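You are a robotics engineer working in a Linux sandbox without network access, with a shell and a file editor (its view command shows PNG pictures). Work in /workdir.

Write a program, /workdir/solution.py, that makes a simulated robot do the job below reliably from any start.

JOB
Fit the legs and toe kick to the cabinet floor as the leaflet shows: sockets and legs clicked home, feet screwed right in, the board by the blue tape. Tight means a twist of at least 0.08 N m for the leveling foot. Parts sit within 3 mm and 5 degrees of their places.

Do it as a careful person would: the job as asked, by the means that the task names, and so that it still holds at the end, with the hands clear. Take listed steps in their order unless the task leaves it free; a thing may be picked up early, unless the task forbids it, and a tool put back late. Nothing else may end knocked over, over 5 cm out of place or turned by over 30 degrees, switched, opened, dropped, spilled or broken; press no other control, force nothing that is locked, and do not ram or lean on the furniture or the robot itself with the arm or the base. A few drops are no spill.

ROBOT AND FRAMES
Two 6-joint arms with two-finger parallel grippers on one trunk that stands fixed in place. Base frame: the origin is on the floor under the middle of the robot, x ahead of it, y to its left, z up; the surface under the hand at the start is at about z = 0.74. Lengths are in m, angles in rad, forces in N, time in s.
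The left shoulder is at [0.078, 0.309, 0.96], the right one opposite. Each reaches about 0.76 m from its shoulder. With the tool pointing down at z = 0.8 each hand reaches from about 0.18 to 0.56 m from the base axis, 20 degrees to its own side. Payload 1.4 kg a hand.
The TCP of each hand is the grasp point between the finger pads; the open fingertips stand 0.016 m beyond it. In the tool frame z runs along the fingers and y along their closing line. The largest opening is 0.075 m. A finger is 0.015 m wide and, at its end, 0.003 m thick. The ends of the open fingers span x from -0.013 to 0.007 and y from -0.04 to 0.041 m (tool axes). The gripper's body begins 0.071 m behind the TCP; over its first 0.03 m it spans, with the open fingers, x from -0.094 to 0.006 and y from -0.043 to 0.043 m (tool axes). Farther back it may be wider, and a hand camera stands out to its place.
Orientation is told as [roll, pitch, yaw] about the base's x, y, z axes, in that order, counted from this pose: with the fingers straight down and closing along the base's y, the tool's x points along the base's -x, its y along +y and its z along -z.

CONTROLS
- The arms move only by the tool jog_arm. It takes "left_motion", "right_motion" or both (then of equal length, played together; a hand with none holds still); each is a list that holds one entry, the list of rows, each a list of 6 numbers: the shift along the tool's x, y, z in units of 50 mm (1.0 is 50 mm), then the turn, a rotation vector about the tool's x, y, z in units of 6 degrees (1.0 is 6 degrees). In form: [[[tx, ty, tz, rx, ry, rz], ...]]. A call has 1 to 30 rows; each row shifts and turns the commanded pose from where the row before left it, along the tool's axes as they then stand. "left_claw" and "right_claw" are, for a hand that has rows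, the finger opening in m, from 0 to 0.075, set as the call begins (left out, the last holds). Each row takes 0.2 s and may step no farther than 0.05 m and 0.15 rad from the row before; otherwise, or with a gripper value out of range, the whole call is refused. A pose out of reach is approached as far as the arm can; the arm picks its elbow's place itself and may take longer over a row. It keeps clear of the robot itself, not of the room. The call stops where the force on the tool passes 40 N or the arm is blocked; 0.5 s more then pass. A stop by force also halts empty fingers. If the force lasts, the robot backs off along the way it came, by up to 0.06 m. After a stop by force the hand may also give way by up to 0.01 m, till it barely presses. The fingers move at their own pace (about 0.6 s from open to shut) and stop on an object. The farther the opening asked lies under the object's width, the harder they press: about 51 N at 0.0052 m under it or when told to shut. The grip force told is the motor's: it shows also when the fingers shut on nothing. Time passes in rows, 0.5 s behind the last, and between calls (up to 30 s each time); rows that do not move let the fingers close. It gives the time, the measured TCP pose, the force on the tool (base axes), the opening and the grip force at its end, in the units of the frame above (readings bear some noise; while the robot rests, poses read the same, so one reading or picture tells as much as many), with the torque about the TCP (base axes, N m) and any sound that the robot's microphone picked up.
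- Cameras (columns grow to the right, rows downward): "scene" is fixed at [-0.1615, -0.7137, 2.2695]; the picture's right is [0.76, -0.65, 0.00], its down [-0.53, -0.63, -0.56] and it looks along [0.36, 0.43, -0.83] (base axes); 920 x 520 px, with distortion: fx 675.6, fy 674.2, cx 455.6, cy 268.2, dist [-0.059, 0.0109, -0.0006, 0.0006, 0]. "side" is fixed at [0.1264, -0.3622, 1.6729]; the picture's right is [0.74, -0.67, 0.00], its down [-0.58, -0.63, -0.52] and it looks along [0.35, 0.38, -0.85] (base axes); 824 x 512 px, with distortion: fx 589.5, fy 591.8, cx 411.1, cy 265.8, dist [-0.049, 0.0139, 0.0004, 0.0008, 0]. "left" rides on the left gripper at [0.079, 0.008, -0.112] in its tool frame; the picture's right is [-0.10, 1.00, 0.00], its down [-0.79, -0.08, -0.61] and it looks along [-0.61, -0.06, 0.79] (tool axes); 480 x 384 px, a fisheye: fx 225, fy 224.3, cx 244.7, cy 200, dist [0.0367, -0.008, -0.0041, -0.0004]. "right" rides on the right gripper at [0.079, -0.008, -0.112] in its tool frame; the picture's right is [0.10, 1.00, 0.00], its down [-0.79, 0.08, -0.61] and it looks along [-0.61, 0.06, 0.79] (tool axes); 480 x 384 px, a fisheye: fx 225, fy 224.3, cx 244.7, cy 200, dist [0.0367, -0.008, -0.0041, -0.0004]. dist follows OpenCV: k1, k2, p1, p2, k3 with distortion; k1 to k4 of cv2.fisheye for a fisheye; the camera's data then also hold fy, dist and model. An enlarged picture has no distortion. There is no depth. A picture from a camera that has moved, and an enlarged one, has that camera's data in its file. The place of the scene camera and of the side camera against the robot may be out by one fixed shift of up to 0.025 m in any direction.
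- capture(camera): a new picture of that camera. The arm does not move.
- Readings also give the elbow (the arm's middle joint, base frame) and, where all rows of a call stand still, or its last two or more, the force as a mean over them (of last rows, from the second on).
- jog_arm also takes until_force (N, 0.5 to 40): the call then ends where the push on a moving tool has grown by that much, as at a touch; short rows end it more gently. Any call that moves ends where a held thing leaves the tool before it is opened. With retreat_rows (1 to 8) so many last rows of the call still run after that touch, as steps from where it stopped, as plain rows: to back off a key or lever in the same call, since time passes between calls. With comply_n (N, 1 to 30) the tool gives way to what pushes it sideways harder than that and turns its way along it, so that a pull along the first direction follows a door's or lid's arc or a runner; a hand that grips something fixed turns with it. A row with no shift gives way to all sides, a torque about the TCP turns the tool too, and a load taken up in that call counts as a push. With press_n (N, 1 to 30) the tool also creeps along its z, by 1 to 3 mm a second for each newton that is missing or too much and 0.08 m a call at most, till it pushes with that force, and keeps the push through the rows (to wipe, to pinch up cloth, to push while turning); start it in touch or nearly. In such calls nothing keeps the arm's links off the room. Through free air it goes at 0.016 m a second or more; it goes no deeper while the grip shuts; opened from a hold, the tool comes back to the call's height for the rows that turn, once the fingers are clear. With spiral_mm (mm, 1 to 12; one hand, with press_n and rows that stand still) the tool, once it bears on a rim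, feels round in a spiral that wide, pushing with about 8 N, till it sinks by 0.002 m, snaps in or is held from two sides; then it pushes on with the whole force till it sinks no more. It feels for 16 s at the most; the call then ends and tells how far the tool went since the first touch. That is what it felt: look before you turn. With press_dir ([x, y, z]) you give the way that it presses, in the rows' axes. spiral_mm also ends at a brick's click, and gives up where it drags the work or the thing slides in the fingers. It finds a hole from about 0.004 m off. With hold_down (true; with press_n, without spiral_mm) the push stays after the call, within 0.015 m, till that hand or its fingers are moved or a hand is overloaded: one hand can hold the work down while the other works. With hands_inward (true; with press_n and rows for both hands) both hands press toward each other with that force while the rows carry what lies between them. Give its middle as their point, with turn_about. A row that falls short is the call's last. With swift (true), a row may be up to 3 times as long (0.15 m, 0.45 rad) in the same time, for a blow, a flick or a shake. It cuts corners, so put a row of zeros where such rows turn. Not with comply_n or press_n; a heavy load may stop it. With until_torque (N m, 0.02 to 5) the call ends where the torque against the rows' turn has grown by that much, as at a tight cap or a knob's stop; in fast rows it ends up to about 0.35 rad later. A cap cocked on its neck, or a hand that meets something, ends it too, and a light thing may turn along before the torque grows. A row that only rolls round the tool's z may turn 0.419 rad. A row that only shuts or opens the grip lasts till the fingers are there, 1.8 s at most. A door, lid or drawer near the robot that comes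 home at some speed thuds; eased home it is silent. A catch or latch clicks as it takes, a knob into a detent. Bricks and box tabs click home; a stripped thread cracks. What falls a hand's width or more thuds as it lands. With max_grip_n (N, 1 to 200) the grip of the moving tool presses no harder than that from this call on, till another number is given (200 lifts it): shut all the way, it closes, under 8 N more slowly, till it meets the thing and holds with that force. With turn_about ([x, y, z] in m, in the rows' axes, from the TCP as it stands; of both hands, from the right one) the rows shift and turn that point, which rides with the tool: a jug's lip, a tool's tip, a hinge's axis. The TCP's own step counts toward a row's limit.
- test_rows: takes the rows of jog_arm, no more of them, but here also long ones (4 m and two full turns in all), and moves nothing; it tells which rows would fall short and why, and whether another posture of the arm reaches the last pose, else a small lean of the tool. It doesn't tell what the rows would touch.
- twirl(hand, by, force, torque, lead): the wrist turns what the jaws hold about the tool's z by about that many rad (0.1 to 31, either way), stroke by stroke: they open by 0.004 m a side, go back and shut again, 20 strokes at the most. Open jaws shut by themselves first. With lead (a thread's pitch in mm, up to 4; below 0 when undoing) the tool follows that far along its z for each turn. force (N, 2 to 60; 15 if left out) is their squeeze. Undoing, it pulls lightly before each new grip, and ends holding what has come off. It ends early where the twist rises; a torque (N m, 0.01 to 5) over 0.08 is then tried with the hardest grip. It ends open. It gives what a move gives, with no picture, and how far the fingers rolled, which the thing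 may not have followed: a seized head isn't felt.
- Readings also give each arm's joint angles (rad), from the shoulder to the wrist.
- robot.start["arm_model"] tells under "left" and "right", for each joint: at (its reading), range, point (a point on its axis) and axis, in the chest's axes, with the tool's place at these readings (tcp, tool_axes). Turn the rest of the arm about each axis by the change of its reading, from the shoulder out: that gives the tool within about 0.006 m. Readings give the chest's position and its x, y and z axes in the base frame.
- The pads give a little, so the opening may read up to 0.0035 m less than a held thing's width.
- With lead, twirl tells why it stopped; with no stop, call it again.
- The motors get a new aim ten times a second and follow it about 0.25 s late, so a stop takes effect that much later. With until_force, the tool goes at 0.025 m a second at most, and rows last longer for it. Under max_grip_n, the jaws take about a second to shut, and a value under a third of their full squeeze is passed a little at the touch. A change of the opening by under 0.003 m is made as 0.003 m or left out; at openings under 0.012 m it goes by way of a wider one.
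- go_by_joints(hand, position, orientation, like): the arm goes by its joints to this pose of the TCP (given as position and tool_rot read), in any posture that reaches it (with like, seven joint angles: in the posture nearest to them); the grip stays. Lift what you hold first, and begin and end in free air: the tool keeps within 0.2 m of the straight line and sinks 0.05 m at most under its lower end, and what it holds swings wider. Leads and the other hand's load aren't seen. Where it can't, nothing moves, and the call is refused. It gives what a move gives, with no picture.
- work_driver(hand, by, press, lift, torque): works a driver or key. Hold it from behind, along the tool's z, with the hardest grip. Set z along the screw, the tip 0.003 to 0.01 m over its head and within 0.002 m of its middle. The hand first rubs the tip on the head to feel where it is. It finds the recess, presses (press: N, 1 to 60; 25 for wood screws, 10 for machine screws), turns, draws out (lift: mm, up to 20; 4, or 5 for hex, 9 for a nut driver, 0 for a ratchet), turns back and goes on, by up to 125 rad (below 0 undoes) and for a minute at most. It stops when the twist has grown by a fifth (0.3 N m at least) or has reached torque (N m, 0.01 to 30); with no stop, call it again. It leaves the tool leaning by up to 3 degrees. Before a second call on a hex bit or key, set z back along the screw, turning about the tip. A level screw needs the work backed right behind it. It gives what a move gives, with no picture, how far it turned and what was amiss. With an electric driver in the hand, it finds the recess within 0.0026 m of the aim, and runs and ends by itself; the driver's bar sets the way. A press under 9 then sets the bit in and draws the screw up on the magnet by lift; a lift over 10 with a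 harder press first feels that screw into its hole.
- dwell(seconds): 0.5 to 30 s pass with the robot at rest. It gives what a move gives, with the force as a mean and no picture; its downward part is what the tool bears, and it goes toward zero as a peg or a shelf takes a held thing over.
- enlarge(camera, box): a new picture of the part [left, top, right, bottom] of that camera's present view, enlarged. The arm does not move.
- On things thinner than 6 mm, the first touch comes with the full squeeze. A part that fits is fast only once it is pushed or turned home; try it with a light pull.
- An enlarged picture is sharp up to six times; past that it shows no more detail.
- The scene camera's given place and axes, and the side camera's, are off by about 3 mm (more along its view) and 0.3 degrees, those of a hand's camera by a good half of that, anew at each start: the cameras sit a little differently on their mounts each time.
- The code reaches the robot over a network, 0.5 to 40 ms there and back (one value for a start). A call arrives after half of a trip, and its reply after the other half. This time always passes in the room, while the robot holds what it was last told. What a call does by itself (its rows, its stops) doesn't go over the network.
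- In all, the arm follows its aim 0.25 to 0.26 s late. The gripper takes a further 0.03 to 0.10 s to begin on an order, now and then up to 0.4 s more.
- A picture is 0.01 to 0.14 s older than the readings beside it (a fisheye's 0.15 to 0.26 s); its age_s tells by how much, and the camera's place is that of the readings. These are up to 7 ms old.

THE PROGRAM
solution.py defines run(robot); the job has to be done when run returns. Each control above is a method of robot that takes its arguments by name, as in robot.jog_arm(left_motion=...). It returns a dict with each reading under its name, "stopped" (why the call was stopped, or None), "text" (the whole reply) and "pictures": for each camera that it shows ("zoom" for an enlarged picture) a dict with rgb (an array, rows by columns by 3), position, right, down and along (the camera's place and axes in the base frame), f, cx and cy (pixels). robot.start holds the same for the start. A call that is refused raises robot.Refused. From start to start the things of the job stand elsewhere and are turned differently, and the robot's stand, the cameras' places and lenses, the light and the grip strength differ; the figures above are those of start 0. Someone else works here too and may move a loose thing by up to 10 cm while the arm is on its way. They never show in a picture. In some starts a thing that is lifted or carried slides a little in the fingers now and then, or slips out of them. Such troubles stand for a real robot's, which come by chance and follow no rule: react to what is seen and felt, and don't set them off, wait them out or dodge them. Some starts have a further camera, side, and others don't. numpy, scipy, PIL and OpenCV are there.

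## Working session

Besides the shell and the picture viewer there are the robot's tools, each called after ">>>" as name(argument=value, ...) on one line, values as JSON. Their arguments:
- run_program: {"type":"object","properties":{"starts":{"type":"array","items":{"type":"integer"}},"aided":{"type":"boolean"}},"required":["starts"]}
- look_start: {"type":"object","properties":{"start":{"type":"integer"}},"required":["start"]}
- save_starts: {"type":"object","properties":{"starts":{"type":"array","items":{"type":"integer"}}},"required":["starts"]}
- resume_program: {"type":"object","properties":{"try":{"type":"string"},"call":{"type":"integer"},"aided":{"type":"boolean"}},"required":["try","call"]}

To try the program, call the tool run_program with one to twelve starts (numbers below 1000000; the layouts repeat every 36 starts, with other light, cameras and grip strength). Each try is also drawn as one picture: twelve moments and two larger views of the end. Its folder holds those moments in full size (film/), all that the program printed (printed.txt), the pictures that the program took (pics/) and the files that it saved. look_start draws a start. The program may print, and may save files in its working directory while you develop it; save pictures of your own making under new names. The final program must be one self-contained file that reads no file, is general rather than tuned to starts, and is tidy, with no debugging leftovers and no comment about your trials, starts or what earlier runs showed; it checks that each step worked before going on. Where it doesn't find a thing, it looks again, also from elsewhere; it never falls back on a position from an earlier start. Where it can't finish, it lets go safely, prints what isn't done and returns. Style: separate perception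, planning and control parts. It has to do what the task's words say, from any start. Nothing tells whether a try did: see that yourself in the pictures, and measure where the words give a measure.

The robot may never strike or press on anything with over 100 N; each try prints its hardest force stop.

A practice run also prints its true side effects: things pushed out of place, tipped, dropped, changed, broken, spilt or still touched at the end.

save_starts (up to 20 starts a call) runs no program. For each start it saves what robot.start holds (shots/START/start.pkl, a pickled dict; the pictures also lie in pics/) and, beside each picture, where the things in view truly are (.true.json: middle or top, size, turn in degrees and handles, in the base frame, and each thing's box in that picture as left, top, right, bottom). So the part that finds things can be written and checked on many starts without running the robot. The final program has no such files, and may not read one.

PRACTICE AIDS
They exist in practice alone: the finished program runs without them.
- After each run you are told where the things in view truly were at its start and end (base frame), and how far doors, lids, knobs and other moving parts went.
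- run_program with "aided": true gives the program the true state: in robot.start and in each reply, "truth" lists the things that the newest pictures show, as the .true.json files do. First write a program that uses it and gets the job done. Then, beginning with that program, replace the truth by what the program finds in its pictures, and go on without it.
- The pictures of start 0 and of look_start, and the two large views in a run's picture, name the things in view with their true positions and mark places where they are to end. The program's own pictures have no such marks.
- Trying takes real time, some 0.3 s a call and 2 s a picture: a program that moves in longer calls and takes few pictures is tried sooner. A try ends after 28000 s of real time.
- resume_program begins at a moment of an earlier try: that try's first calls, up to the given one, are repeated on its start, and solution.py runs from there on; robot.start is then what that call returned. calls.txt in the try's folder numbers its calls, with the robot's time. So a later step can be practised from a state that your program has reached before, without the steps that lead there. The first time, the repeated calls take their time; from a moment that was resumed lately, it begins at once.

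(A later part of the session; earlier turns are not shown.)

```bash
cd /workdir; cat src/a_base.py src/d_act.py
```

```text
"""Fit four sockets, two clips, four legs, four feet and the toe kick board to a cabinet floor.

The file has five parts: geometry and models, perception, planning, control, and the job itself.
Lengths are in metres and angles in radians; a pose is a 4 x 4 matrix in the base frame.
"""
import itertools
from contextlib import contextmanager, suppress
from dataclasses import dataclass

import cv2
import numpy as np
from scipy.ndimage import gaussian_filter1d
from scipy.optimize import least_squares
from scipy.spatial.transform import Rotation

# ======================================================================================
# Geometry and models
# ======================================================================================

MM = 0.001
DEG = np.pi / 180
UP = np.array([0.0, 0.0, 1.0])
TABLE_Z = 0.74
PANEL_Z = 0.758


class Setback(Exception):
    """A step did not work out; it may be tried again."""


def unit(vectors):
    return vectors / (np.linalg.norm(vectors, axis=-1, keepdims=True) + 1e-12)


def wrap(angle):
    return (angle + np.pi) % (2 * np.pi) - np.pi


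def shift(x=0.0, y=0.0, z=0.0):
    """Translation, or a stack of them."""
    offset = np.stack(np.broadcast_arrays(x, y, z), -1)
    poses = np.tile(np.eye(4), offset.shape[:-1] + (1, 1))
    poses[..., :3, 3] = offset
    return poses


def turn(axis, angle):
    """Rotation about the axis 'x', 'y' or 'z', or a stack of them."""
    i, j = {"x": (1, 2), "y": (2, 0), "z": (0, 1)}[axis]
    poses = np.tile(np.eye(4), np.shape(angle) + (1, 1))
    poses[..., i, i] = poses[..., j, j] = np.cos(angle)
    poses[..., j, i] = np.sin(angle)
    poses[..., i, j] = -np.sin(angle)
    return poses


FINGERS_DOWN = turn("y", np.pi)
inverse = np.linalg.inv


def apply(pose, points):
    return points @ np.swapaxes(pose[..., :3, :3], -1, -2) + (pose[:3, 3] if pose.ndim == 2 else pose[..., None, :3, 3])


def place_of(pose):
    return pose[..., :3, 3]


def yaw_of(pose):
    return np.arctan2(pose[1, 0], pose[0, 0])


def rotation_vector(matrix):
    return Rotation.from_matrix(matrix[..., :3, :3]).as_rotvec()


def moved(pose, twist, pivot=None):
    """The pose turned by twist[3:] about the pivot (its own origin if none) and shifted by twist[:3]."""
    pivot = place_of(pose) if pivot is None else pivot
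    motion = np.eye(4)
    motion[:3, :3] = Rotation.from_rotvec(twist[3:]).as_matrix()
    motion[:3, 3] = pivot + twist[:3] - motion[:3, :3] @ pivot
    return motion @ pose


def twist_between(start, end):
    """The twist for which moved(start, twist) is end."""
    return np.concatenate([place_of(end) - place_of(start), rotation_vector(end @ inverse(start))], -1)


def between(start, end, length, angle):
    """Evenly spaced poses after the start and up to the end, no farther apart than the length and the angle."""
    twist = twist_between(start, end)
    count = 1 + int(max(np.linalg.norm(twist[:3]) / length, np.linalg.norm(twist[3:]) / angle))
    return [moved(start, twist * (k + 1) / count) for k in range(count)]


def turn_between(start, end):
    """The shortest rotation vector that takes one direction to another."""
    axis = np.cross(start, end)
    return unit(axis) * np.arctan2(np.linalg.norm(axis), start @ end)


def lean_of(pose, other=np.eye(4)):
    """The angle between the z axes of two poses."""
    return np.arccos(np.clip(pose[:3, 2] @ other[:3, 2], -1, 1))


def level(pose, height):
    """The upright pose with the same place and heading, at the given height."""
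    return shift(pose[0, 3], pose[1, 3], height) @ turn("z", yaw_of(pose))


class Solid:
    """A box, or the upright cylinder that fits into it; given in millimetres."""

    def __init__(self, x, y, z, round_=False):
        low, high = np.array([x, y, z], float).T * MM
        self.middle, self.half, self.round = (low + high) / 2, (high - low) / 2, round_

    def distance(self, points):
        """Signed distance of points from the surface."""
        over = np.abs(points - self.middle)
        if self.round:
            over = [np.hypot(over[..., 0], over[..., 1]) - self.half[0], over[..., 2] - self.half[2]]
        else:
            over = [over[..., i] - self.half[i] for i in range(3)]
        return np.sqrt(sum(np.maximum(o, 0) ** 2 for o in over)) + np.minimum(np.maximum.reduce(over), 0)

    def entry(self, eye, rays, shrink):
        """Multiple of each ray at which it enters the solid; infinite where it misses."""
        eye, half = eye - self.middle, self.half - shrink
        rays = np.where(np.abs(rays) < 1e-9, 1e-9, rays)
        near, far = (-np.sign(rays) * half - eye) / rays, (np.sign(rays) * half - eye) / rays
        if self.round:
            square, along = (rays[:, :2] ** 2).sum(1), rays[:, :2] @ eye[:2]
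            root = along ** 2 - square * (eye[:2] @ eye[:2] - half[0] ** 2)
            reach = np.sign(root) * np.sqrt(np.abs(root))
            near[:, 0], far[:, 0] = (-along - reach) / square, (-along + reach) / square
        near, far = near.max(1), far.min(1)
        return np.where((near < far) & (far > 0), near, np.inf)

    def corners(self):
        if self.round:
            ring = circle(self.half[0] / MM, 0, 24)[:, :3]
            return np.vstack([ring - self.half * UP, ring + self.half * UP]) + self.middle
        return self.middle + self.half * np.array(list(itertools.product((-1, 1), repeat=3)))

    def edges(self, spacing):
        """Points along the sharp edges, each with its tangent."""
        if self.round:
            radius = self.half[0] / MM
            return np.vstack([circle(radius, (self.middle[2] + side * self.half[2]) / MM, int(6.3 * radius / spacing))
                              for side in (-1, 1)])
        return np.vstack([line(a / MM, b / MM, spacing) for a, b in itertools.combinations(self.corners(), 2)
                          if np.count_nonzero(a - b) == 1 and np.linalg.norm(a - b) > 8 * MM])


def cylinder(radius, bottom, top):
    return Solid((-radius, radius), (-radius, radius), (bottom, top), round_=True)


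def circle(radius, height, count, middle=(0, 0)):
    """Rows of point and tangent, anticlockwise round a level circle given in millimetres."""
    angle = (np.arange(count) + 0.5) * 2 * np.pi / count
    cos, sin = np.cos(angle), np.sin(angle)
    points = np.c_[middle[0] + radius * cos, middle[1] + radius * sin, np.full(count, height)]
    return np.c_[points * MM, -sin, cos, np.zeros(count)]


def line(start, end, spacing):
    """Rows of point and tangent along a straight edge given in millimetres."""
    start, span = np.array(start, float), np.subtract(end, start)
    count = max(2, int(np.linalg.norm(span) / spacing))
    points = start + (np.arange(count)[:, None] + 0.5) / count * span
    return np.c_[points * MM, np.tile(unit(span), (count, 1))]


def rectangle(x, y, spacing, z=0):
    corners = [(x[0], y[0], z), (x[1], y[0], z), (x[1], y[1], z), (x[0], y[1], z)]
    return np.vstack([line(corners[i - 1], corners[i], spacing) for i in range(4)])


def reverse(edges):
    return edges * [1, 1, 1, -1, -1, -1]


class Shape:
    """A kind of thing: its solids, the edges that a camera sees on it and how it may come to rest.

    Each tint weighs the logarithms of red, green and blue so that the thing stands out from some
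    background. A flat shape is seen by its marks alone, which have the thing on their left.
    Besides upright, it may rest in the attitudes that a tilt and a spin before it give, in degrees.
    """

    def __init__(self, name, solids, tints=(0, 0, 0), marks=(), spacing=3.0, flat=False, rests=()):
        self.name, self.solids, self.flat = name, solids, flat
        self.tints, self.spacing = np.array(tints, np.float32, ndmin=2), spacing
        self.rests = [turn("y", tilt * DEG) @ turn("z", spin * DEG) for tilt, spin in [(0, 0), *rests]]
        self.edges = np.vstack(list(marks) + ([] if flat else [solid.edges(spacing) for solid in solids]))
        self.corners = np.vstack([solid.corners() for solid in solids])
        self.middle = (self.corners.min(0) + self.corners.max(0)) / 2
        self.radius = np.linalg.norm(self.corners - self.middle, axis=1).max()
        self.round = all(solid.round for solid in solids)
        if solids[0].round:
            self.middle = self.middle * UP

    def distance(self, points):
        return np.minimum.reduce([solid.distance(points) for solid in self.solids])

    def entry(self, eye, rays, shrink=0.0):
        return np.minimum.reduce([solid.entry(eye, rays, shrink) for solid in self.solids])

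    def contrast(self, change):
        """How well a change of the colours' logarithms suits a step from the background onto this shape."""
        return (change @ self.tints.T).max(-1)

    def resting(self, spot, support, rest, yaw=0.0):
        """The pose in which it rests in that attitude on a level support, with its middle over the spot."""
        pose = turn("z", yaw) @ rest
        return shift(*(spot[:2] - apply(pose, self.middle)[:2]), support - apply(pose, self.corners)[:, 2].min()) @ pose


# Holes in the panel's frame: x along its length, y toward the blue tape, z up from its top face.
HOLES = {"left tape-side": (-155, 78), "right tape-side": (155, 78), "left plain": (-155, -78), "right plain": (155, -78)}
CLIP_HOLES = [name for name, (_, y) in HOLES.items() if y > 0]
DARK = [(-0.4, -0.4, -0.4), (-1.2, -0.3, 0.7)]

PANEL = Shape("cabinet floor", [Solid((-205, 205), (-135, 135), (-18, 0))], [(0.6, 0, 1.4), (-2, 0, 2)], flat=True, marks=[
    *[rectangle((-205, 205), (-135, 135), 5, z) for z in (0, -18)], reverse(rectangle((-100, 100), (75, 99), 5)),
    *[reverse(circle(7.4, 0, 14, hole)) for hole in HOLES.values()]])
SOCKET = Shape("socket", [cylinder(21, 18, 42.8), cylinder(27, 13.8, 18), cylinder(7, 0.7, 13.8)], DARK,
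               [circle(16.4, 42.4, 30)], rests=[(32, 0), (103, 0), (180, 0)])
LEG = Shape("leg", [cylinder(16, 0.8, 79.2)], DARK, [circle(11.3, 79.2, 24)], rests=[(90, 0)])  # its upper end is the open one
LEG_FLIPPED = shift(0, 0, 80 * MM) @ turn("x", np.pi)
FOOT = Shape("foot", [cylinder(25.3, 25, 37.8), cylinder(10.9, 0.8, 25)], [(-3, 0, 3), (-3, -1.5, 3)],
             [circle(15.7, 38, 30)], rests=[(60, 0), (180, 0)])
CLIP = Shape("clip", [cylinder(25.5, 0, 18)] + [Solid((-12, 12), y, (0, top)) for y, top in [
    ((27.2, 48.5), 4), ((27.2, 31.2), 24), ((44.5, 48.5), 24), ((27.2, 28), 30.2), ((47.7, 48.5), 30.2)]],
    (4, -4, 0), [circle(21.5, 18, 40)], rests=[(90, -17), (90, -163), (167, 90), (90, -90)])
CLIP_RING, CLIP_CHANNEL = Shape("ring", CLIP.solids[:1], CLIP.tints), Shape("channel", CLIP.solids[1:], CLIP.tints)
BOARD = Shape("board", [Solid((-205, 205), (-6, 6), (0, 88))], (1, -2.6, 0), spacing=6)
LEAFLET = Shape("leaflet", [Solid((-215, 215), (-25, 305), (-110, 6))], (0.6, 0, 1.4), [rectangle((-210, 210), (0, 297), 6)], 6, flat=True)
LEAFLET_LEAN = shift(0, 0, 18 * MM) @ turn("x", 61 * DEG)
RACK = Shape("rack", [Solid((-19, 19), (-175, 175), (0, 15))], spacing=99)
ROBOT_BEAM = Shape("robot", [Solid((-100, 155), (-420, 420), (770, 865)), Solid((-100, 40), (-60, 60), (770, 1600))], spacing=999)

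# Height of each part's origin over the panel when it is home, and how deep it goes into what takes it.
HOME_HEIGHT = {SOCKET: -13 * MM, CLIP: 5 * MM, LEG: 5 * MM, FOOT: 61 * MM, BOARD: 9 * MM}
DEPTH = {SOCKET: 13 * MM, CLIP: 25 * MM, LEG: 25 * MM, FOOT: 24 * MM, BOARD: 27 * MM}
PLACES = {SOCKET: list(HOLES), CLIP: CLIP_HOLES, LEG: list(HOLES), FOOT: list(HOLES), BOARD: [None]}  # in the leaflet's order
CLICKING = (SOCKET, LEG)
RECEIVER = {CLIP: SOCKET, LEG: SOCKET, FOOT: LEG}
TIPS = {BOARD: np.array([(-0.155, 0, 0), (0.155, 0, 0)])}  # the points that go in first, where that is not the origin
RACK_SPAN = 536 * MM  # between the two strips in which sockets and feet are laid out
CHANNEL = 37.8 * MM  # from the middle of a clip's ring to the middle of its channel
CLIP_LEAD = 3 * DEG  # a clip is set this far anticlockwise of its home, since tightening the foot takes it along
THREAD_LENGTH, THREAD_PITCH = 9 * MM, 3 * MM
FOOT_WIDTH, FOOT_GRIP = 50.5 * MM, 31.5 * MM  # of the rim by which a foot is turned, and its height on the foot


@dataclass(eq=False)
class Thing:
    shape: Shape
    pose: np.ndarray
    ends_known: bool = True  # false for a leg that may lie the other way round

    @property
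    def middle(self):
        return apply(self.pose, self.shape.middle)

    def sunk_into(self, home):
        """Whether it stands in that home, if not all the way down."""
        x, y, z = place_of(inverse(home) @ self.pose)
        return np.hypot(x, y) < 6 * MM and z < DEPTH[self.shape] - 3 * MM and lean_of(self.pose, home) < 7 * DEG


class World:
    """What the robot believes to be where."""

    def __init__(self):
        self.panel = None
        self.loose = []
        self.fitted = {}  # (shape, hole) -> Thing; the board has no hole
        self.last_seen = None  # where a part that has gone astray was last seen
        self.turned = dict.fromkeys(HOLES, 0.0)  # how far each foot has been turned
        self.tight = set()  # the holes whose feet are tight
        self.screwed = set()  # those at which, besides, any clip stands right
        self.fixtures = [Thing(ROBOT_BEAM, np.eye(4))]
        self.ground = TABLE_Z + 0.09  # the hands stay over this height until the table has been looked over

    def things(self, without=()):
        every = self.fixtures + self.loose + list(self.fitted.values()) + ([self.panel] if self.panel else [])
        return [thing for thing in every if thing not in without]

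    @contextmanager
    def hands_over(self, height):
        """Keep the hands that far over the table, on which things may stand unknown."""
        ground, self.ground = self.ground, max(self.ground, TABLE_Z + height)
        try:
            yield
        finally:
            self.ground = ground

    def lose(self, thing):
        """Strike a thing off, to be looked for again."""
        self.loose = [other for other in self.loose if other is not thing]
        self.last_seen = thing.middle

    def unfit(self, shape, hole):
        """Note that a part is not home, though it should still be at its place."""
        self.loose.append(self.fitted.pop((shape, hole)))

    def at_hand(self, shape):
        return [thing for thing in self.loose if thing.shape is shape]

    def missing(self, shape):
        """How many parts of a shape are not accounted for."""
        return len(PLACES[shape]) - sum(thing.shape is shape for thing in self.things())

    def home(self, shape, hole):
        """The pose in which a part is to end."""
        x, y = np.array(HOLES[hole]) * MM if hole else (0.0, HOLES[CLIP_HOLES[0]][1] * MM + CHANNEL)
        return self.panel.pose @ shift(x, y, HOME_HEIGHT[shape])

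    def move_panel(self, pose):
        for thing in self.fitted.values():
            thing.pose = pose @ inverse(self.panel.pose) @ thing.pose
        self.panel.pose = pose

    def support(self, spot):
< truncated lines 332-459 >
...np.sqrt(np.maximum(half + np.sqrt(np.maximum(half ** 2 - self.straightest(joints) ** 4, 0)) - 0.05, 0))
        return joints + np.minimum(bend - folded, 0) * self.FOLD

    def camera_pose(self, joints, mount):
        return self.true_pose(joints) @ moved(mount, self.errors[11:])

    def low(self, joints):
        """The lower ends of the joints' useful ranges near that posture."""
        return np.maximum(self.LOW, np.where(self.FOLD == 1, self.BEND + self.straightest(joints), -np.inf))

    def slack(self, joints):
        """How far the nearest joint is from the end of its range."""
        return np.minimum(joints - self.low(joints), self.HIGH - joints).min(-1)


# ======================================================================================
# Control
# ======================================================================================


class Arm:
    """Moves one arm and reads its senses. aim is the pose that its motors were last told."""

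    def __init__(self, robot, side):
        self.robot, self.side, self.linkage = robot, side, Linkage(side)
        self.load, self.clicks, self.pops, self.stalls = None, 0, 0, 0
        self.note(robot.start)
        self.aim, self.lag, self.bend = self.read_pose, np.zeros(6), np.zeros(6)
        picture = robot.capture(camera=side)["pictures"][side]
        self.mount = inverse(self.read_pose) @ picture_pose(picture)
        self.lens = View(picture, self.linkage, self.mount, self.width)

    def call(self, control, **arguments):
        try:
            return getattr(self.robot, control)(**arguments)
        except self.robot.Refused as refusal:
            raise Setback(f"the robot refused a call ({refusal})") from refusal

    def note(self, reply):
        def reading(name):
            return reply.get(f"{self.side}_{name}")

        self.read_pose = shift(*reading("position"))
        self.read_pose[:3, :3] = Rotation.from_euler("xyz", reading("tool_rot")).as_matrix() @ FINGERS_DOWN[:3, :3]
        self.force, self.torque = np.array(reading("mean force") or reading("force")), np.array(reading("wrist_torque"))
        self.width, self.joints = reading("width"), self.linkage.backward(self.read_pose)
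        snaps, pops = (str(reply.get("heard")).count(sound) for sound in ("snap", "pop"))
        self.clicks, self.pops = self.clicks + snaps - pops, self.pops + pops

    @property
    def pose(self):
        return self.linkage.true_pose(self.joints - self.bend)

    def play(self, poses, claw=None, rest=2, **options):
        """Send the motors' aim through these poses, a row each. Returns why it stopped early, if it did."""
        corners = [self.aim, *map(self.linkage.within_reach, poses)]
        poses = [pose for start, end in zip(corners, corners[1:]) for pose in between(start, end, 45 * MM, 0.145)] or [self.aim]
        poses += poses[-1:] * rest
        if claw is not None:
            options[f"{self.side}_claw"] = float(np.clip(claw, 0, WIDEST))
        for first in range(0, len(poses), 30):
            chunk = np.array(poses[first:first + 30])
            steps = inverse(np.concatenate([self.aim[None], chunk[:-1]])) @ chunk
            rows = np.c_[place_of(steps) / (50 * MM), rotation_vector(steps) / (6 * DEG)].round(6)
            reply = self.call("jog_arm", **{f"{self.side}_motion": [rows.tolist()]}, **options)
            self.note(reply)
            self.aim = self.read_pose if reply["stopped"] else chunk[-1]
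            if reply["stopped"]:
                return reply["stopped"]
        return None

    def glide(self, aim, step=12 * MM, **options):
        """Take the motors' aim straight to a new one."""
        return self.play(between(self.aim, aim, step, 5 * step), **options)

    def reading_at(self, pose):
        return self.linkage.forward(self.linkage.read_joints(pose))

    def steer(self, pose, step=12 * MM, dip=0.0, **options):
        """Move by as much as the tool is off the pose, whatever lies between the motors' aim and their reading.

        With a dip the tool comes down from at least that far above, so that the joints' friction has the same sense each time.
        """
        aim = moved(self.aim, twist_between(self.read_pose, self.reading_at(pose)))
        if not dip:
            return self.glide(aim, step, **options)
        above = shift(0, 0, max(dip, self.aim[2, 3] - aim[2, 3] - 3 * MM)) @ aim
        return self.play(between(self.aim, above, step, 5 * step) + between(above, aim, step, 5 * step), **options)

    def tare(self):
        """Take note of the motors' lag while the tool touches nothing. A great one means that the robot has given up the aim."""
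        if np.linalg.norm(place_of(self.aim) - place_of(self.read_pose)) > 10 * MM:
            self.aim = self.read_pose
        self.lag = twist_between(self.read_pose, self.aim)

    def bear(self, poses, pushes, point, lags, **options):
        """Lead the hand through poses while it pushes with a point of its tool frame.

        The aim leads by as much as the joints give; the push is cut down where the wrist has no room for that.
        """
        aims, linkage = [], self.linkage
        for pose, push, lag in zip(poses, pushes, lags):
            joints = linkage.read_joints(pose)
            torques = linkage.torques(joints, push, point)
            torques *= np.clip((linkage.room(joints, torques) / (linkage.MOTOR_GIVE * np.abs(torques) + 1e-9))[3:].min(), 0, 1)
            self.bend = linkage.LINK_GIVE * torques
            aims.append(moved(linkage.forward(joints + linkage.MOTOR_GIVE * torques + self.bend), lag))
        return self.play(between(self.aim, aims[0], (3 + np.linalg.norm(pushes[0]) / 5) * MM, 4 * DEG) + aims[1:], **options)

    def relax(self):
        """Take the push off whatever the hand bears on."""
        for _ in range(2):
            aim, self.bend = moved(self.linkage.forward(self.joints - self.bend), self.lag), np.zeros(6)
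            self.glide(aim, step=8 * MM, rest=0)

    def grip(self, force=200):
        self.play([], claw=0.0, rest=4, max_grip_n=force)

    def holds(self, width):
        return -4.5 * MM < self.width - width < 3 * MM

    def body(self):
        """The arm as things that may stand in the other camera's way."""
        links = link_balls(self.linkage, self.joints)[0]
        return [Thing(HAND, self.pose)] + [Thing(LINK, shift(*centre)) for centre in links]

    def travel(self, way, gaps, claw=None):
        """Follow a row of joint angles, slowly where the gaps are small. Returns whether the tool got to its end."""
        self.tare()
        poses = self.linkage.forward(way)
        twists = twist_between(poses[:-1], poses[1:])
        lengths = np.maximum(np.linalg.norm(twists[:, :3], axis=1), 0.25 * np.linalg.norm(twists[:, 3:], axis=1))
        rows = np.r_[0, np.cumsum(lengths / np.clip(0.8 * np.minimum(gaps[:-1], gaps[1:]), 8 * MM, 30 * MM))]
        marks = np.linspace(0, rows[-1], 2 + int(rows[-1]))[1:]
        poses = self.linkage.forward(np.stack([np.interp(marks, rows, angles) for angles in way.T], -1))
        stopped = self.play(poses, claw)
        self.stalls = 0 if np.linalg.norm(place_of(poses[-1]) - place_of(self.read_pose)) < 15 * MM else self.stalls + 1
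        if stopped:
            raise Setback(f"the {self.side} arm did not get through ({stopped})")
        return not self.stalls

    def unwind(self, joints):
        """Go by the joints to a posture, for an arm that no longer follows its rows."""
        pose, self.stalls = self.linkage.forward(joints), 0
        angles = Rotation.from_matrix((pose @ inverse(FINGERS_DOWN))[:3, :3]).as_euler("xyz")
        self.note(self.call("go_by_joints", hand=self.side, position=place_of(pose).tolist(), orientation=angles.tolist(),
                            like=np.insert(joints, 2, 0).tolist()))
        self.aim = self.read_pose

    def view(self, point=None, radius=0.0):
        """The whole picture of the hand's camera, or an enlarged one round a point."""
        if point is None:
            return View(self.call("capture", camera=self.side)["pictures"][self.side], self.linkage, self.mount, self.width)
        local = apply(inverse(self.linkage.camera_pose(self.joints, self.mount)), point)
        half = np.clip(radius * self.lens.focal[0] / np.linalg.norm(local), 30, 150)
        middle = np.clip(self.lens.pixels_of(local), half, self.lens.size - half)
        box = [int(round(side)) for side in (*(middle - half), *(middle + half))]
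        return View(self.call("enlarge", camera=self.side, box=box)["pictures"]["zoom"], self.linkage, self.mount, self.width)


class Plunge:
    """A hand's straight way down from where it is. It pushes with a point that is given in its tool frame."""

    def __init__(self, arm, point, down=-UP):
        arm.tare()
        self.arm, self.point, self.down, self.start = arm, point, down, arm.pose

    @property
    def depth(self):
        return (apply(self.arm.pose, self.point) - apply(self.start, self.point)) @ self.down

    def go(self, depth, force=0.0, asides=np.zeros((1, 3)), **options):
        """Go to a depth and push on from there; shifts to the side come with the push that it takes to slide."""
        poses = shift(*(depth * self.down + asides).T) @ self.start
        return self.arm.bear(poses, force * (self.down + asides / (6 * MM)), self.point, [self.arm.lag] * len(poses), **options)

    def press(self, force, done=lambda: False):
        """Raise the push step by step, to that force or until it is done."""
        for push in np.minimum(np.arange(5, force + 10, 5), force):
            if done() or self.go(self.depth, push):
                return

    def wiggle(self, force, radius):
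        """Circle under a push, so that a part that bears on a rim or is wedged finds its way in."""
        share = np.linspace(0, 1, 22)[:, None]
        asides = radius * np.sin(np.pi * share) ** 0.7 * np.c_[np.cos(5 * np.pi * share), np.sin(5 * np.pi * share), 0 * share]
        self.go(self.depth, force, asides)
        self.go(self.depth, force)


class Nudge:
    """A hand's small and exact moves with a load, which allow for the sag and the friction of each joint."""

    TRIALS = np.array([0.5, 0.6, 0.8, 1.6, 1.6, 1.6]) * DEG * np.array(list(itertools.product((-1, 1), repeat=6)))

    def __init__(self, arm):
        """Learn both from a move of all joints to and fro in free air, in the senses that swing the load least."""
        linkage, corners = arm.linkage, apply(arm.load.seat, arm.load.thing.shape.corners)
        middle, lags = linkage.backward(arm.aim), []
        swings = apply(linkage.forward(middle + self.TRIALS), corners) - apply(arm.aim, corners)
        trial = self.TRIALS[np.linalg.norm(swings, axis=2).max(1).argmin()]
        for sense in (1, -1, 0):
            arm.glide(linkage.forward(middle + sense * trial), step=3 * MM, rest=3)
            lags.append(linkage.backward(arm.aim) - arm.joints)
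        self.arm, self.sag, self.friction = arm, (lags[0] + lags[1]) / 2, np.abs(lags[0] - lags[1]) / 2

    def to(self, goal, push=np.zeros(3)):
        """Bring the load to a pose, where it is to push so with its origin."""
        arm, linkage = self.arm, self.arm.linkage
        joints = linkage.read_joints(goal @ inverse(arm.load.seat))
        torques = linkage.torques(joints, push, place_of(arm.load.seat))
        arm.bend = linkage.LINK_GIVE * torques
        senses = np.clip((joints + arm.bend - arm.joints) / (0.03 * DEG), -1, 1)
        arm.glide(linkage.forward(joints + self.sag + self.friction * senses + linkage.MOTOR_GIVE * torques + arm.bend), step=3 * MM)

    def rest(self, push=np.zeros(3)):
        """Leave the hand where it is with just that push, and with no strain that its joints' friction would not hold."""
        arm, linkage = self.arm, self.arm.linkage
        torques, arm.bend = linkage.torques(arm.joints, push, place_of(arm.load.seat)), np.zeros(6)
        arm.glide(linkage.forward(arm.joints + self.sag + linkage.MOTOR_GIVE * torques), step=3 * MM)


class Crank:
    """A hand's clockwise swing round the axis of a foot's home, which is true to its camera's view at a few angles."""

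    def __init__(self, arm, home, grasp, sweep, height):
        arm.tare()
        self.arm, self.home, self.grasp, self.sweep = arm, home, grasp, sweep
        self.point = apply(inverse(grasp), FOOT_GRIP * UP)
        self.angle, self.height, self.push, self.twists = 0.0, height, 0.0, [0.05]
        self.marks = np.linspace(0, sweep, 2 + int(sweep / (45 * DEG)))
        self.lags = np.tile(arm.lag, (len(self.marks), 1))

    def tool(self, home, angle, height):
        return home @ shift(0, 0, height) @ turn("z", -angle) @ self.grasp

    def swing(self, angle, height=None, **options):
        """Swing to an angle, and to the grasp on a foot that stands that high over its home."""
        count, height = 2 + int(abs(angle - self.angle) / (8 * DEG)), self.height if height is None else height
        angles, heights = np.linspace((self.angle, self.height), (angle, height), count).T
        lags = np.stack([np.interp(angles, self.marks, column) for column in self.lags.T], -1)
        self.angle, self.height = angle, height
        if self.arm.bear(self.tool(self.home, angles, heights), [-self.push * UP] * count, self.point, lags, **options):
            raise Setback("the hand was stopped while it turned a foot")

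    def miss(self, home):
        """The twist by which the hand is off its place round a home that its camera shows there."""
        return twist_between(self.arm.read_pose, self.arm.reading_at(self.tool(home, self.angle, self.height)))

    def rehearse(self, see_home):
        """Swing with open fingers, and learn at each mark how the aim must differ from the plan."""
        for gain, index in itertools.product((1.0, 0.5), np.roll(range(len(self.marks)), -1)):
            self.swing(self.marks[index])
            self.lags[slice(index, None) if index and gain == 1 else index] += gain * self.miss(see_home())

    def stroke(self, steps, push):
        """Grip the foot, turn it by each of the steps under a push, let go and swing back. Notes the twist after each step."""
        first = self.angle
        self.arm.grip(12 + 1.5 * push)
        if not self.arm.holds(FOOT_WIDTH):
            raise Setback("the fingers missed the foot")
        self.push = push
        for step in steps:
            self.swing(self.angle + step, max(self.height - step * THREAD_PITCH / (2 * np.pi), 0), rest=0)
            self.twists.append(self.arm.torque[2])
        self.push = 0.0
        self.swing(self.angle - Linkage.MOTOR_GIVE[5] * max(self.twists[-1] - 0.08, 0), rest=0)
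        self.swing(self.angle, claw=opening_for(FOOT_WIDTH), rest=2)
        self.swing(first)

    @property
    def added_twist(self):
        """By how much the twist has lately stood over that of the free run."""
        return np.mean(self.twists[-2:]) - np.percentile(self.twists, 30)
```

```bash
cd /workdir; sed -n 328,471p src/a_base.py
```

```text
            thing.pose = pose @ inverse(self.panel.pose) @ thing.pose
        self.panel.pose = pose

    def support(self, spot):
        """Height of the surface under a spot."""
        local = apply(inverse(level(self.panel.pose, PANEL_Z)), np.r_[spot[:2], PANEL_Z])
        return PANEL_Z if PANEL.distance(local) < 1e-6 else TABLE_Z


# The hand in its tool frame, in millimetres: a finger's outline as x, z and thickness, and the body.
FINGER = np.array([(-6, 16, 3), (7, 16, 3), (7, -10, 8), (-28, -10, 8), (-50, -35, 19), (7, -50, 26), (-70, -47, 26),
                   (-95, -55, 26), (-95, -72, 26), (7, -72, 26)]) * MM
HAND_BODY = Solid((-95, 9), (-50, 50), (-125, -66))
FINGER_BALLS = np.array([(-4.5, 14.5, 1.5), (5.5, 14.5, 1.5), (4.5, 5, 2.5), (-12, 5, 2.5), (3.5, -7, 3.5), (-21, -7, 3.5),
                         (1, -20, 6), (-14, -20, 6), (-29, -20, 6), (-3, -36, 10), (-21, -36, 10), (-38, -36, 10),
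                         (-5, -55, 12), (-27, -55, 12), (-50, -55, 12), (-70, -58, 11), (-87, -62, 8)]) * MM
BODY_BALLS = np.array([(x, y, -78, 14) for x in (-6, -31, -56, -81) for y in (-31, 0, 31)] + [
    (-44, 0, -110, 34), (-44, 0, -140, 34), (-44, 0, -170, 42), (-84, 0, -101, 16), (10, 0, -126, 12), (35, 0, -126, 12),
    (60, 0, -126, 12), (88, 4, -123, 16), (88, -4, -123, 16)]) * MM
HAND = Shape("hand", [HAND_BODY, Solid((-40, 9), (-18, 18), (-66, 16)), Solid((-85, 105), (-30, 30), (-170, -100))], spacing=99)
LINK = Shape("link", [Solid((-42, 42), (-42, 42), (-42, 42))], spacing=99)
WIDEST = 0.075
FINGERTIP = np.array([0, 0, 16]) * MM


def hand_balls(opening):
    """Rows of x, y, z and radius that fill out the hand."""
    x, z, radius = FINGER_BALLS.T
    return np.vstack([np.c_[x, side * (opening / 2 + radius), z, radius] for side in (-1, 1)] + [BODY_BALLS])


class Linkage:
    """An arm's geometry, and how its true joints and camera differ from those that are read."""

    SHOULDER_Z, SHOULDER_OUT, UPPER, LOWER, BEND, WRIST = 0.96, 0.02, 0.264, 0.25224, 0.24017, 0.0741
    TOOL = np.array([0.0439, 0.0, 0.1663])
    LOW = np.array([-2.583, -1.536, BEND + 0.12, -1.536, 0.035, -2.059])
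    HIGH = np.array([3.019, 2.059, 2.97, 1.536, 3.107, 2.059])
    FOLD = np.array([0, -0.49, 1, -0.51, 0, 0])  # bends the elbow so that the hand draws straight in
    # Radians by which each joint gives under a newton metre: in its motor, and in its link, where no reading shows it.
    MOTOR_GIVE = 1 / np.array([400, 350, 350, 13, 13, 13])
    MOST_GIVE = 0.33  # the robot takes a wrist that gives more than this for blocked
    LINK_GIVE = np.array([1, 1, 1, 0, 0, 0]) / 1000
    # Expected size of the errors: joint zeros, sag of two joints, a shift of the whole, the camera's mount.
    ERROR_SIZE = np.r_[np.array([0.7, 0.8, 0.8, 4, 3, 3.5, 0.6, 0.6]) * DEG, np.array([25, 15, 12, 1.7, 1.7, 1.7]) * MM, [0.17 * DEG] * 3]
    USUAL = np.array([0.3, 0.6, 1.75, 0.8, np.pi / 2, 0.3])  # in such a posture they nearly cancel at the fingers

    def __init__(self, side):
        self.sense = {"left": -1, "right": 1}[side]
        self.base = np.array([0.06, -0.3 * self.sense, self.SHOULDER_Z])
        self.errors = np.zeros(len(self.ERROR_SIZE))

    def joint_places(self, joints):
        """Elbow, wrist, and the joint that carries the hand."""
        yaw, upper, elbow, wrist = np.moveaxis(joints, -1, 0)[:4]
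        slope = np.stack([upper, upper + elbow - self.BEND, upper + elbow + wrist], -1)
        lengths = np.array([self.UPPER, self.LOWER, self.WRIST])
        out, up = self.SHOULDER_OUT + np.cumsum(lengths * np.sin(slope), -1), np.cumsum(lengths * np.cos(slope), -1)
        yaw = self.sense * yaw[..., None]
        return self.base + np.stack([out * np.cos(yaw), out * np.sin(yaw), up], -1)

    def forward(self, joints):
        yaw, upper, elbow, wrist, swing, roll = np.moveaxis(joints, -1, 0)
        pose = (turn("z", self.sense * yaw) @ turn("y", upper + elbow + wrist - np.pi)
                @ turn("x", self.sense * (np.pi / 2 - swing)) @ turn("z", -self.sense * roll) @ FINGERS_DOWN)
        pose[..., :3, 3] = self.joint_places(joints)[..., 2, :] + pose[..., :3, :3] @ self.TOOL
        return pose

    def backward(self, pose):
        """Joint angles for a tool pose; past its reach the elbow's angle goes below its range."""
        centre = place_of(pose) - pose[..., :3, :3] @ self.TOOL - self.base
        yaw = np.arctan2(centre[..., 1], centre[..., 0])
        local = turn("z", -yaw) @ pose @ FINGERS_DOWN
        slope = np.arctan2(local[..., 0, 2], local[..., 2, 2]) + np.pi
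        out = np.hypot(centre[..., 0], centre[..., 1]) - self.SHOULDER_OUT - self.WRIST * np.sin(slope)
        up = centre[..., 2] - self.WRIST * np.cos(slope)
        cosine = (out ** 2 + up ** 2 - self.UPPER ** 2 - self.LOWER ** 2) / (2 * self.UPPER * self.LOWER)
        bend = np.arccos(np.clip(cosine, -1, 1)) - np.maximum(cosine - 1, 0)
        upper = np.arctan2(out, up) - np.arctan2(self.LOWER * np.sin(bend), self.UPPER + self.LOWER * np.cos(bend))
        swing = np.pi / 2 + self.sense * np.arcsin(np.clip(local[..., 1, 2], -1, 1))
        roll = -self.sense * np.arctan2(local[..., 1, 0], local[..., 1, 1])
        return np.stack([self.sense * yaw, upper, bend + self.BEND, slope - upper - bend - self.BEND, swing, roll], -1)

    def jacobian(self, joints):
        """Columns of the tool's twist for a unit turn of each joint."""
        return twist_between(self.forward(joints), self.forward(joints + 1e-5 * np.eye(6))).T / 1e-5

    def within_reach(self, pose):
        """The pose, or else the nearest one that the joints' ranges allow."""
        joints = self.backward(pose)
        if self.slack(joints) > 0:
            return pose
        low = self.low(joints)
        fit = least_squares(lambda angles: twist_between(self.forward(angles), pose) * [1, 1, 1, 0.2, 0.2, 0.2],
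                            np.clip(joints, low + 0.01, self.HIGH - 0.01), bounds=(low, self.HIGH), max_nfev=20)
        return self.forward(fit.x)

    def torques(self, joints, push, point):
        """The joints' torques with which the hand pushes so at a point of its tool frame."""
        poses = self.true_pose(joints[..., None, :] + 1e-5 * np.eye(7, 6))
        places = place_of(poses) + np.einsum("...jab,...b->...ja", poses[..., :3, :3], point)
        return (places[..., :6, :] - places[..., 6:, :]) @ push / 1e-5

    def room(self, joints, senses):
        """How far each joint's aim may lead in that sense."""
        return np.minimum(np.where(senses > 0, self.HIGH - joints, joints - self.LOW) - 0.01, self.MOST_GIVE)

    def joint_error(self, joints):
        error = np.zeros(joints.shape) + self.errors[:6]
        forearm = np.sin(joints[..., 1] + joints[..., 2] - self.BEND)
        error[..., 1] += self.errors[6] * (np.sin(joints[..., 1]) + 0.6 * forearm)
        error[..., 2] += self.errors[7] * forearm
        return error

    def straightest(self, joints):
        """The elbow's bend at which the arm reaches farthest: the greater its errors that way, the sooner it falls short."""
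        outward = unit(self.joint_places(joints)[..., 1, :] - self.base)
        return np.sqrt(np.abs(outward @ self.errors[8:11]) / 0.135)[..., None]

    def true_pose(self, joints):
        """Where the tool is when the joints read so."""
        bend = joints[..., 2:3] - self.BEND
        fold = np.sqrt(bend ** 2 + self.straightest(joints) ** 4 / (bend ** 2 + 0.05)) - np.abs(bend)
        return shift(*self.errors[8:11]) @ self.forward(joints + self.joint_error(joints) + fold * self.FOLD)

    def read_joints(self, pose):
        """What the joints read when the tool is truly there."""
        joints = self.backward(shift(*-self.errors[8:11]) @ pose)
        joints = joints - self.joint_error(joints)
        folded = joints[..., 2:3] - self.BEND
        half = (np.maximum(folded, 0) ** 2 + 0.05) / 2
        bend = np.sqrt(np.maximum(half + np.sqrt(np.maximum(half ** 2 - self.straightest(joints) ** 4, 0)) - 0.05, 0))
        return joints + np.minimum(bend - folded, 0) * self.FOLD

    def camera_pose(self, joints, mount):
        return self.true_pose(joints) @ moved(mount, self.errors[11:])

    def low(self, joints):
        """The lower ends of the joints' useful ranges near that posture."""
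        return np.maximum(self.LOW, np.where(self.FOLD == 1, self.BEND + self.straightest(joints), -np.inf))

    def slack(self, joints):
        """How far the nearest joint is from the end of its range."""
        return np.minimum(joints - self.low(joints), self.HIGH - joints).min(-1)
```

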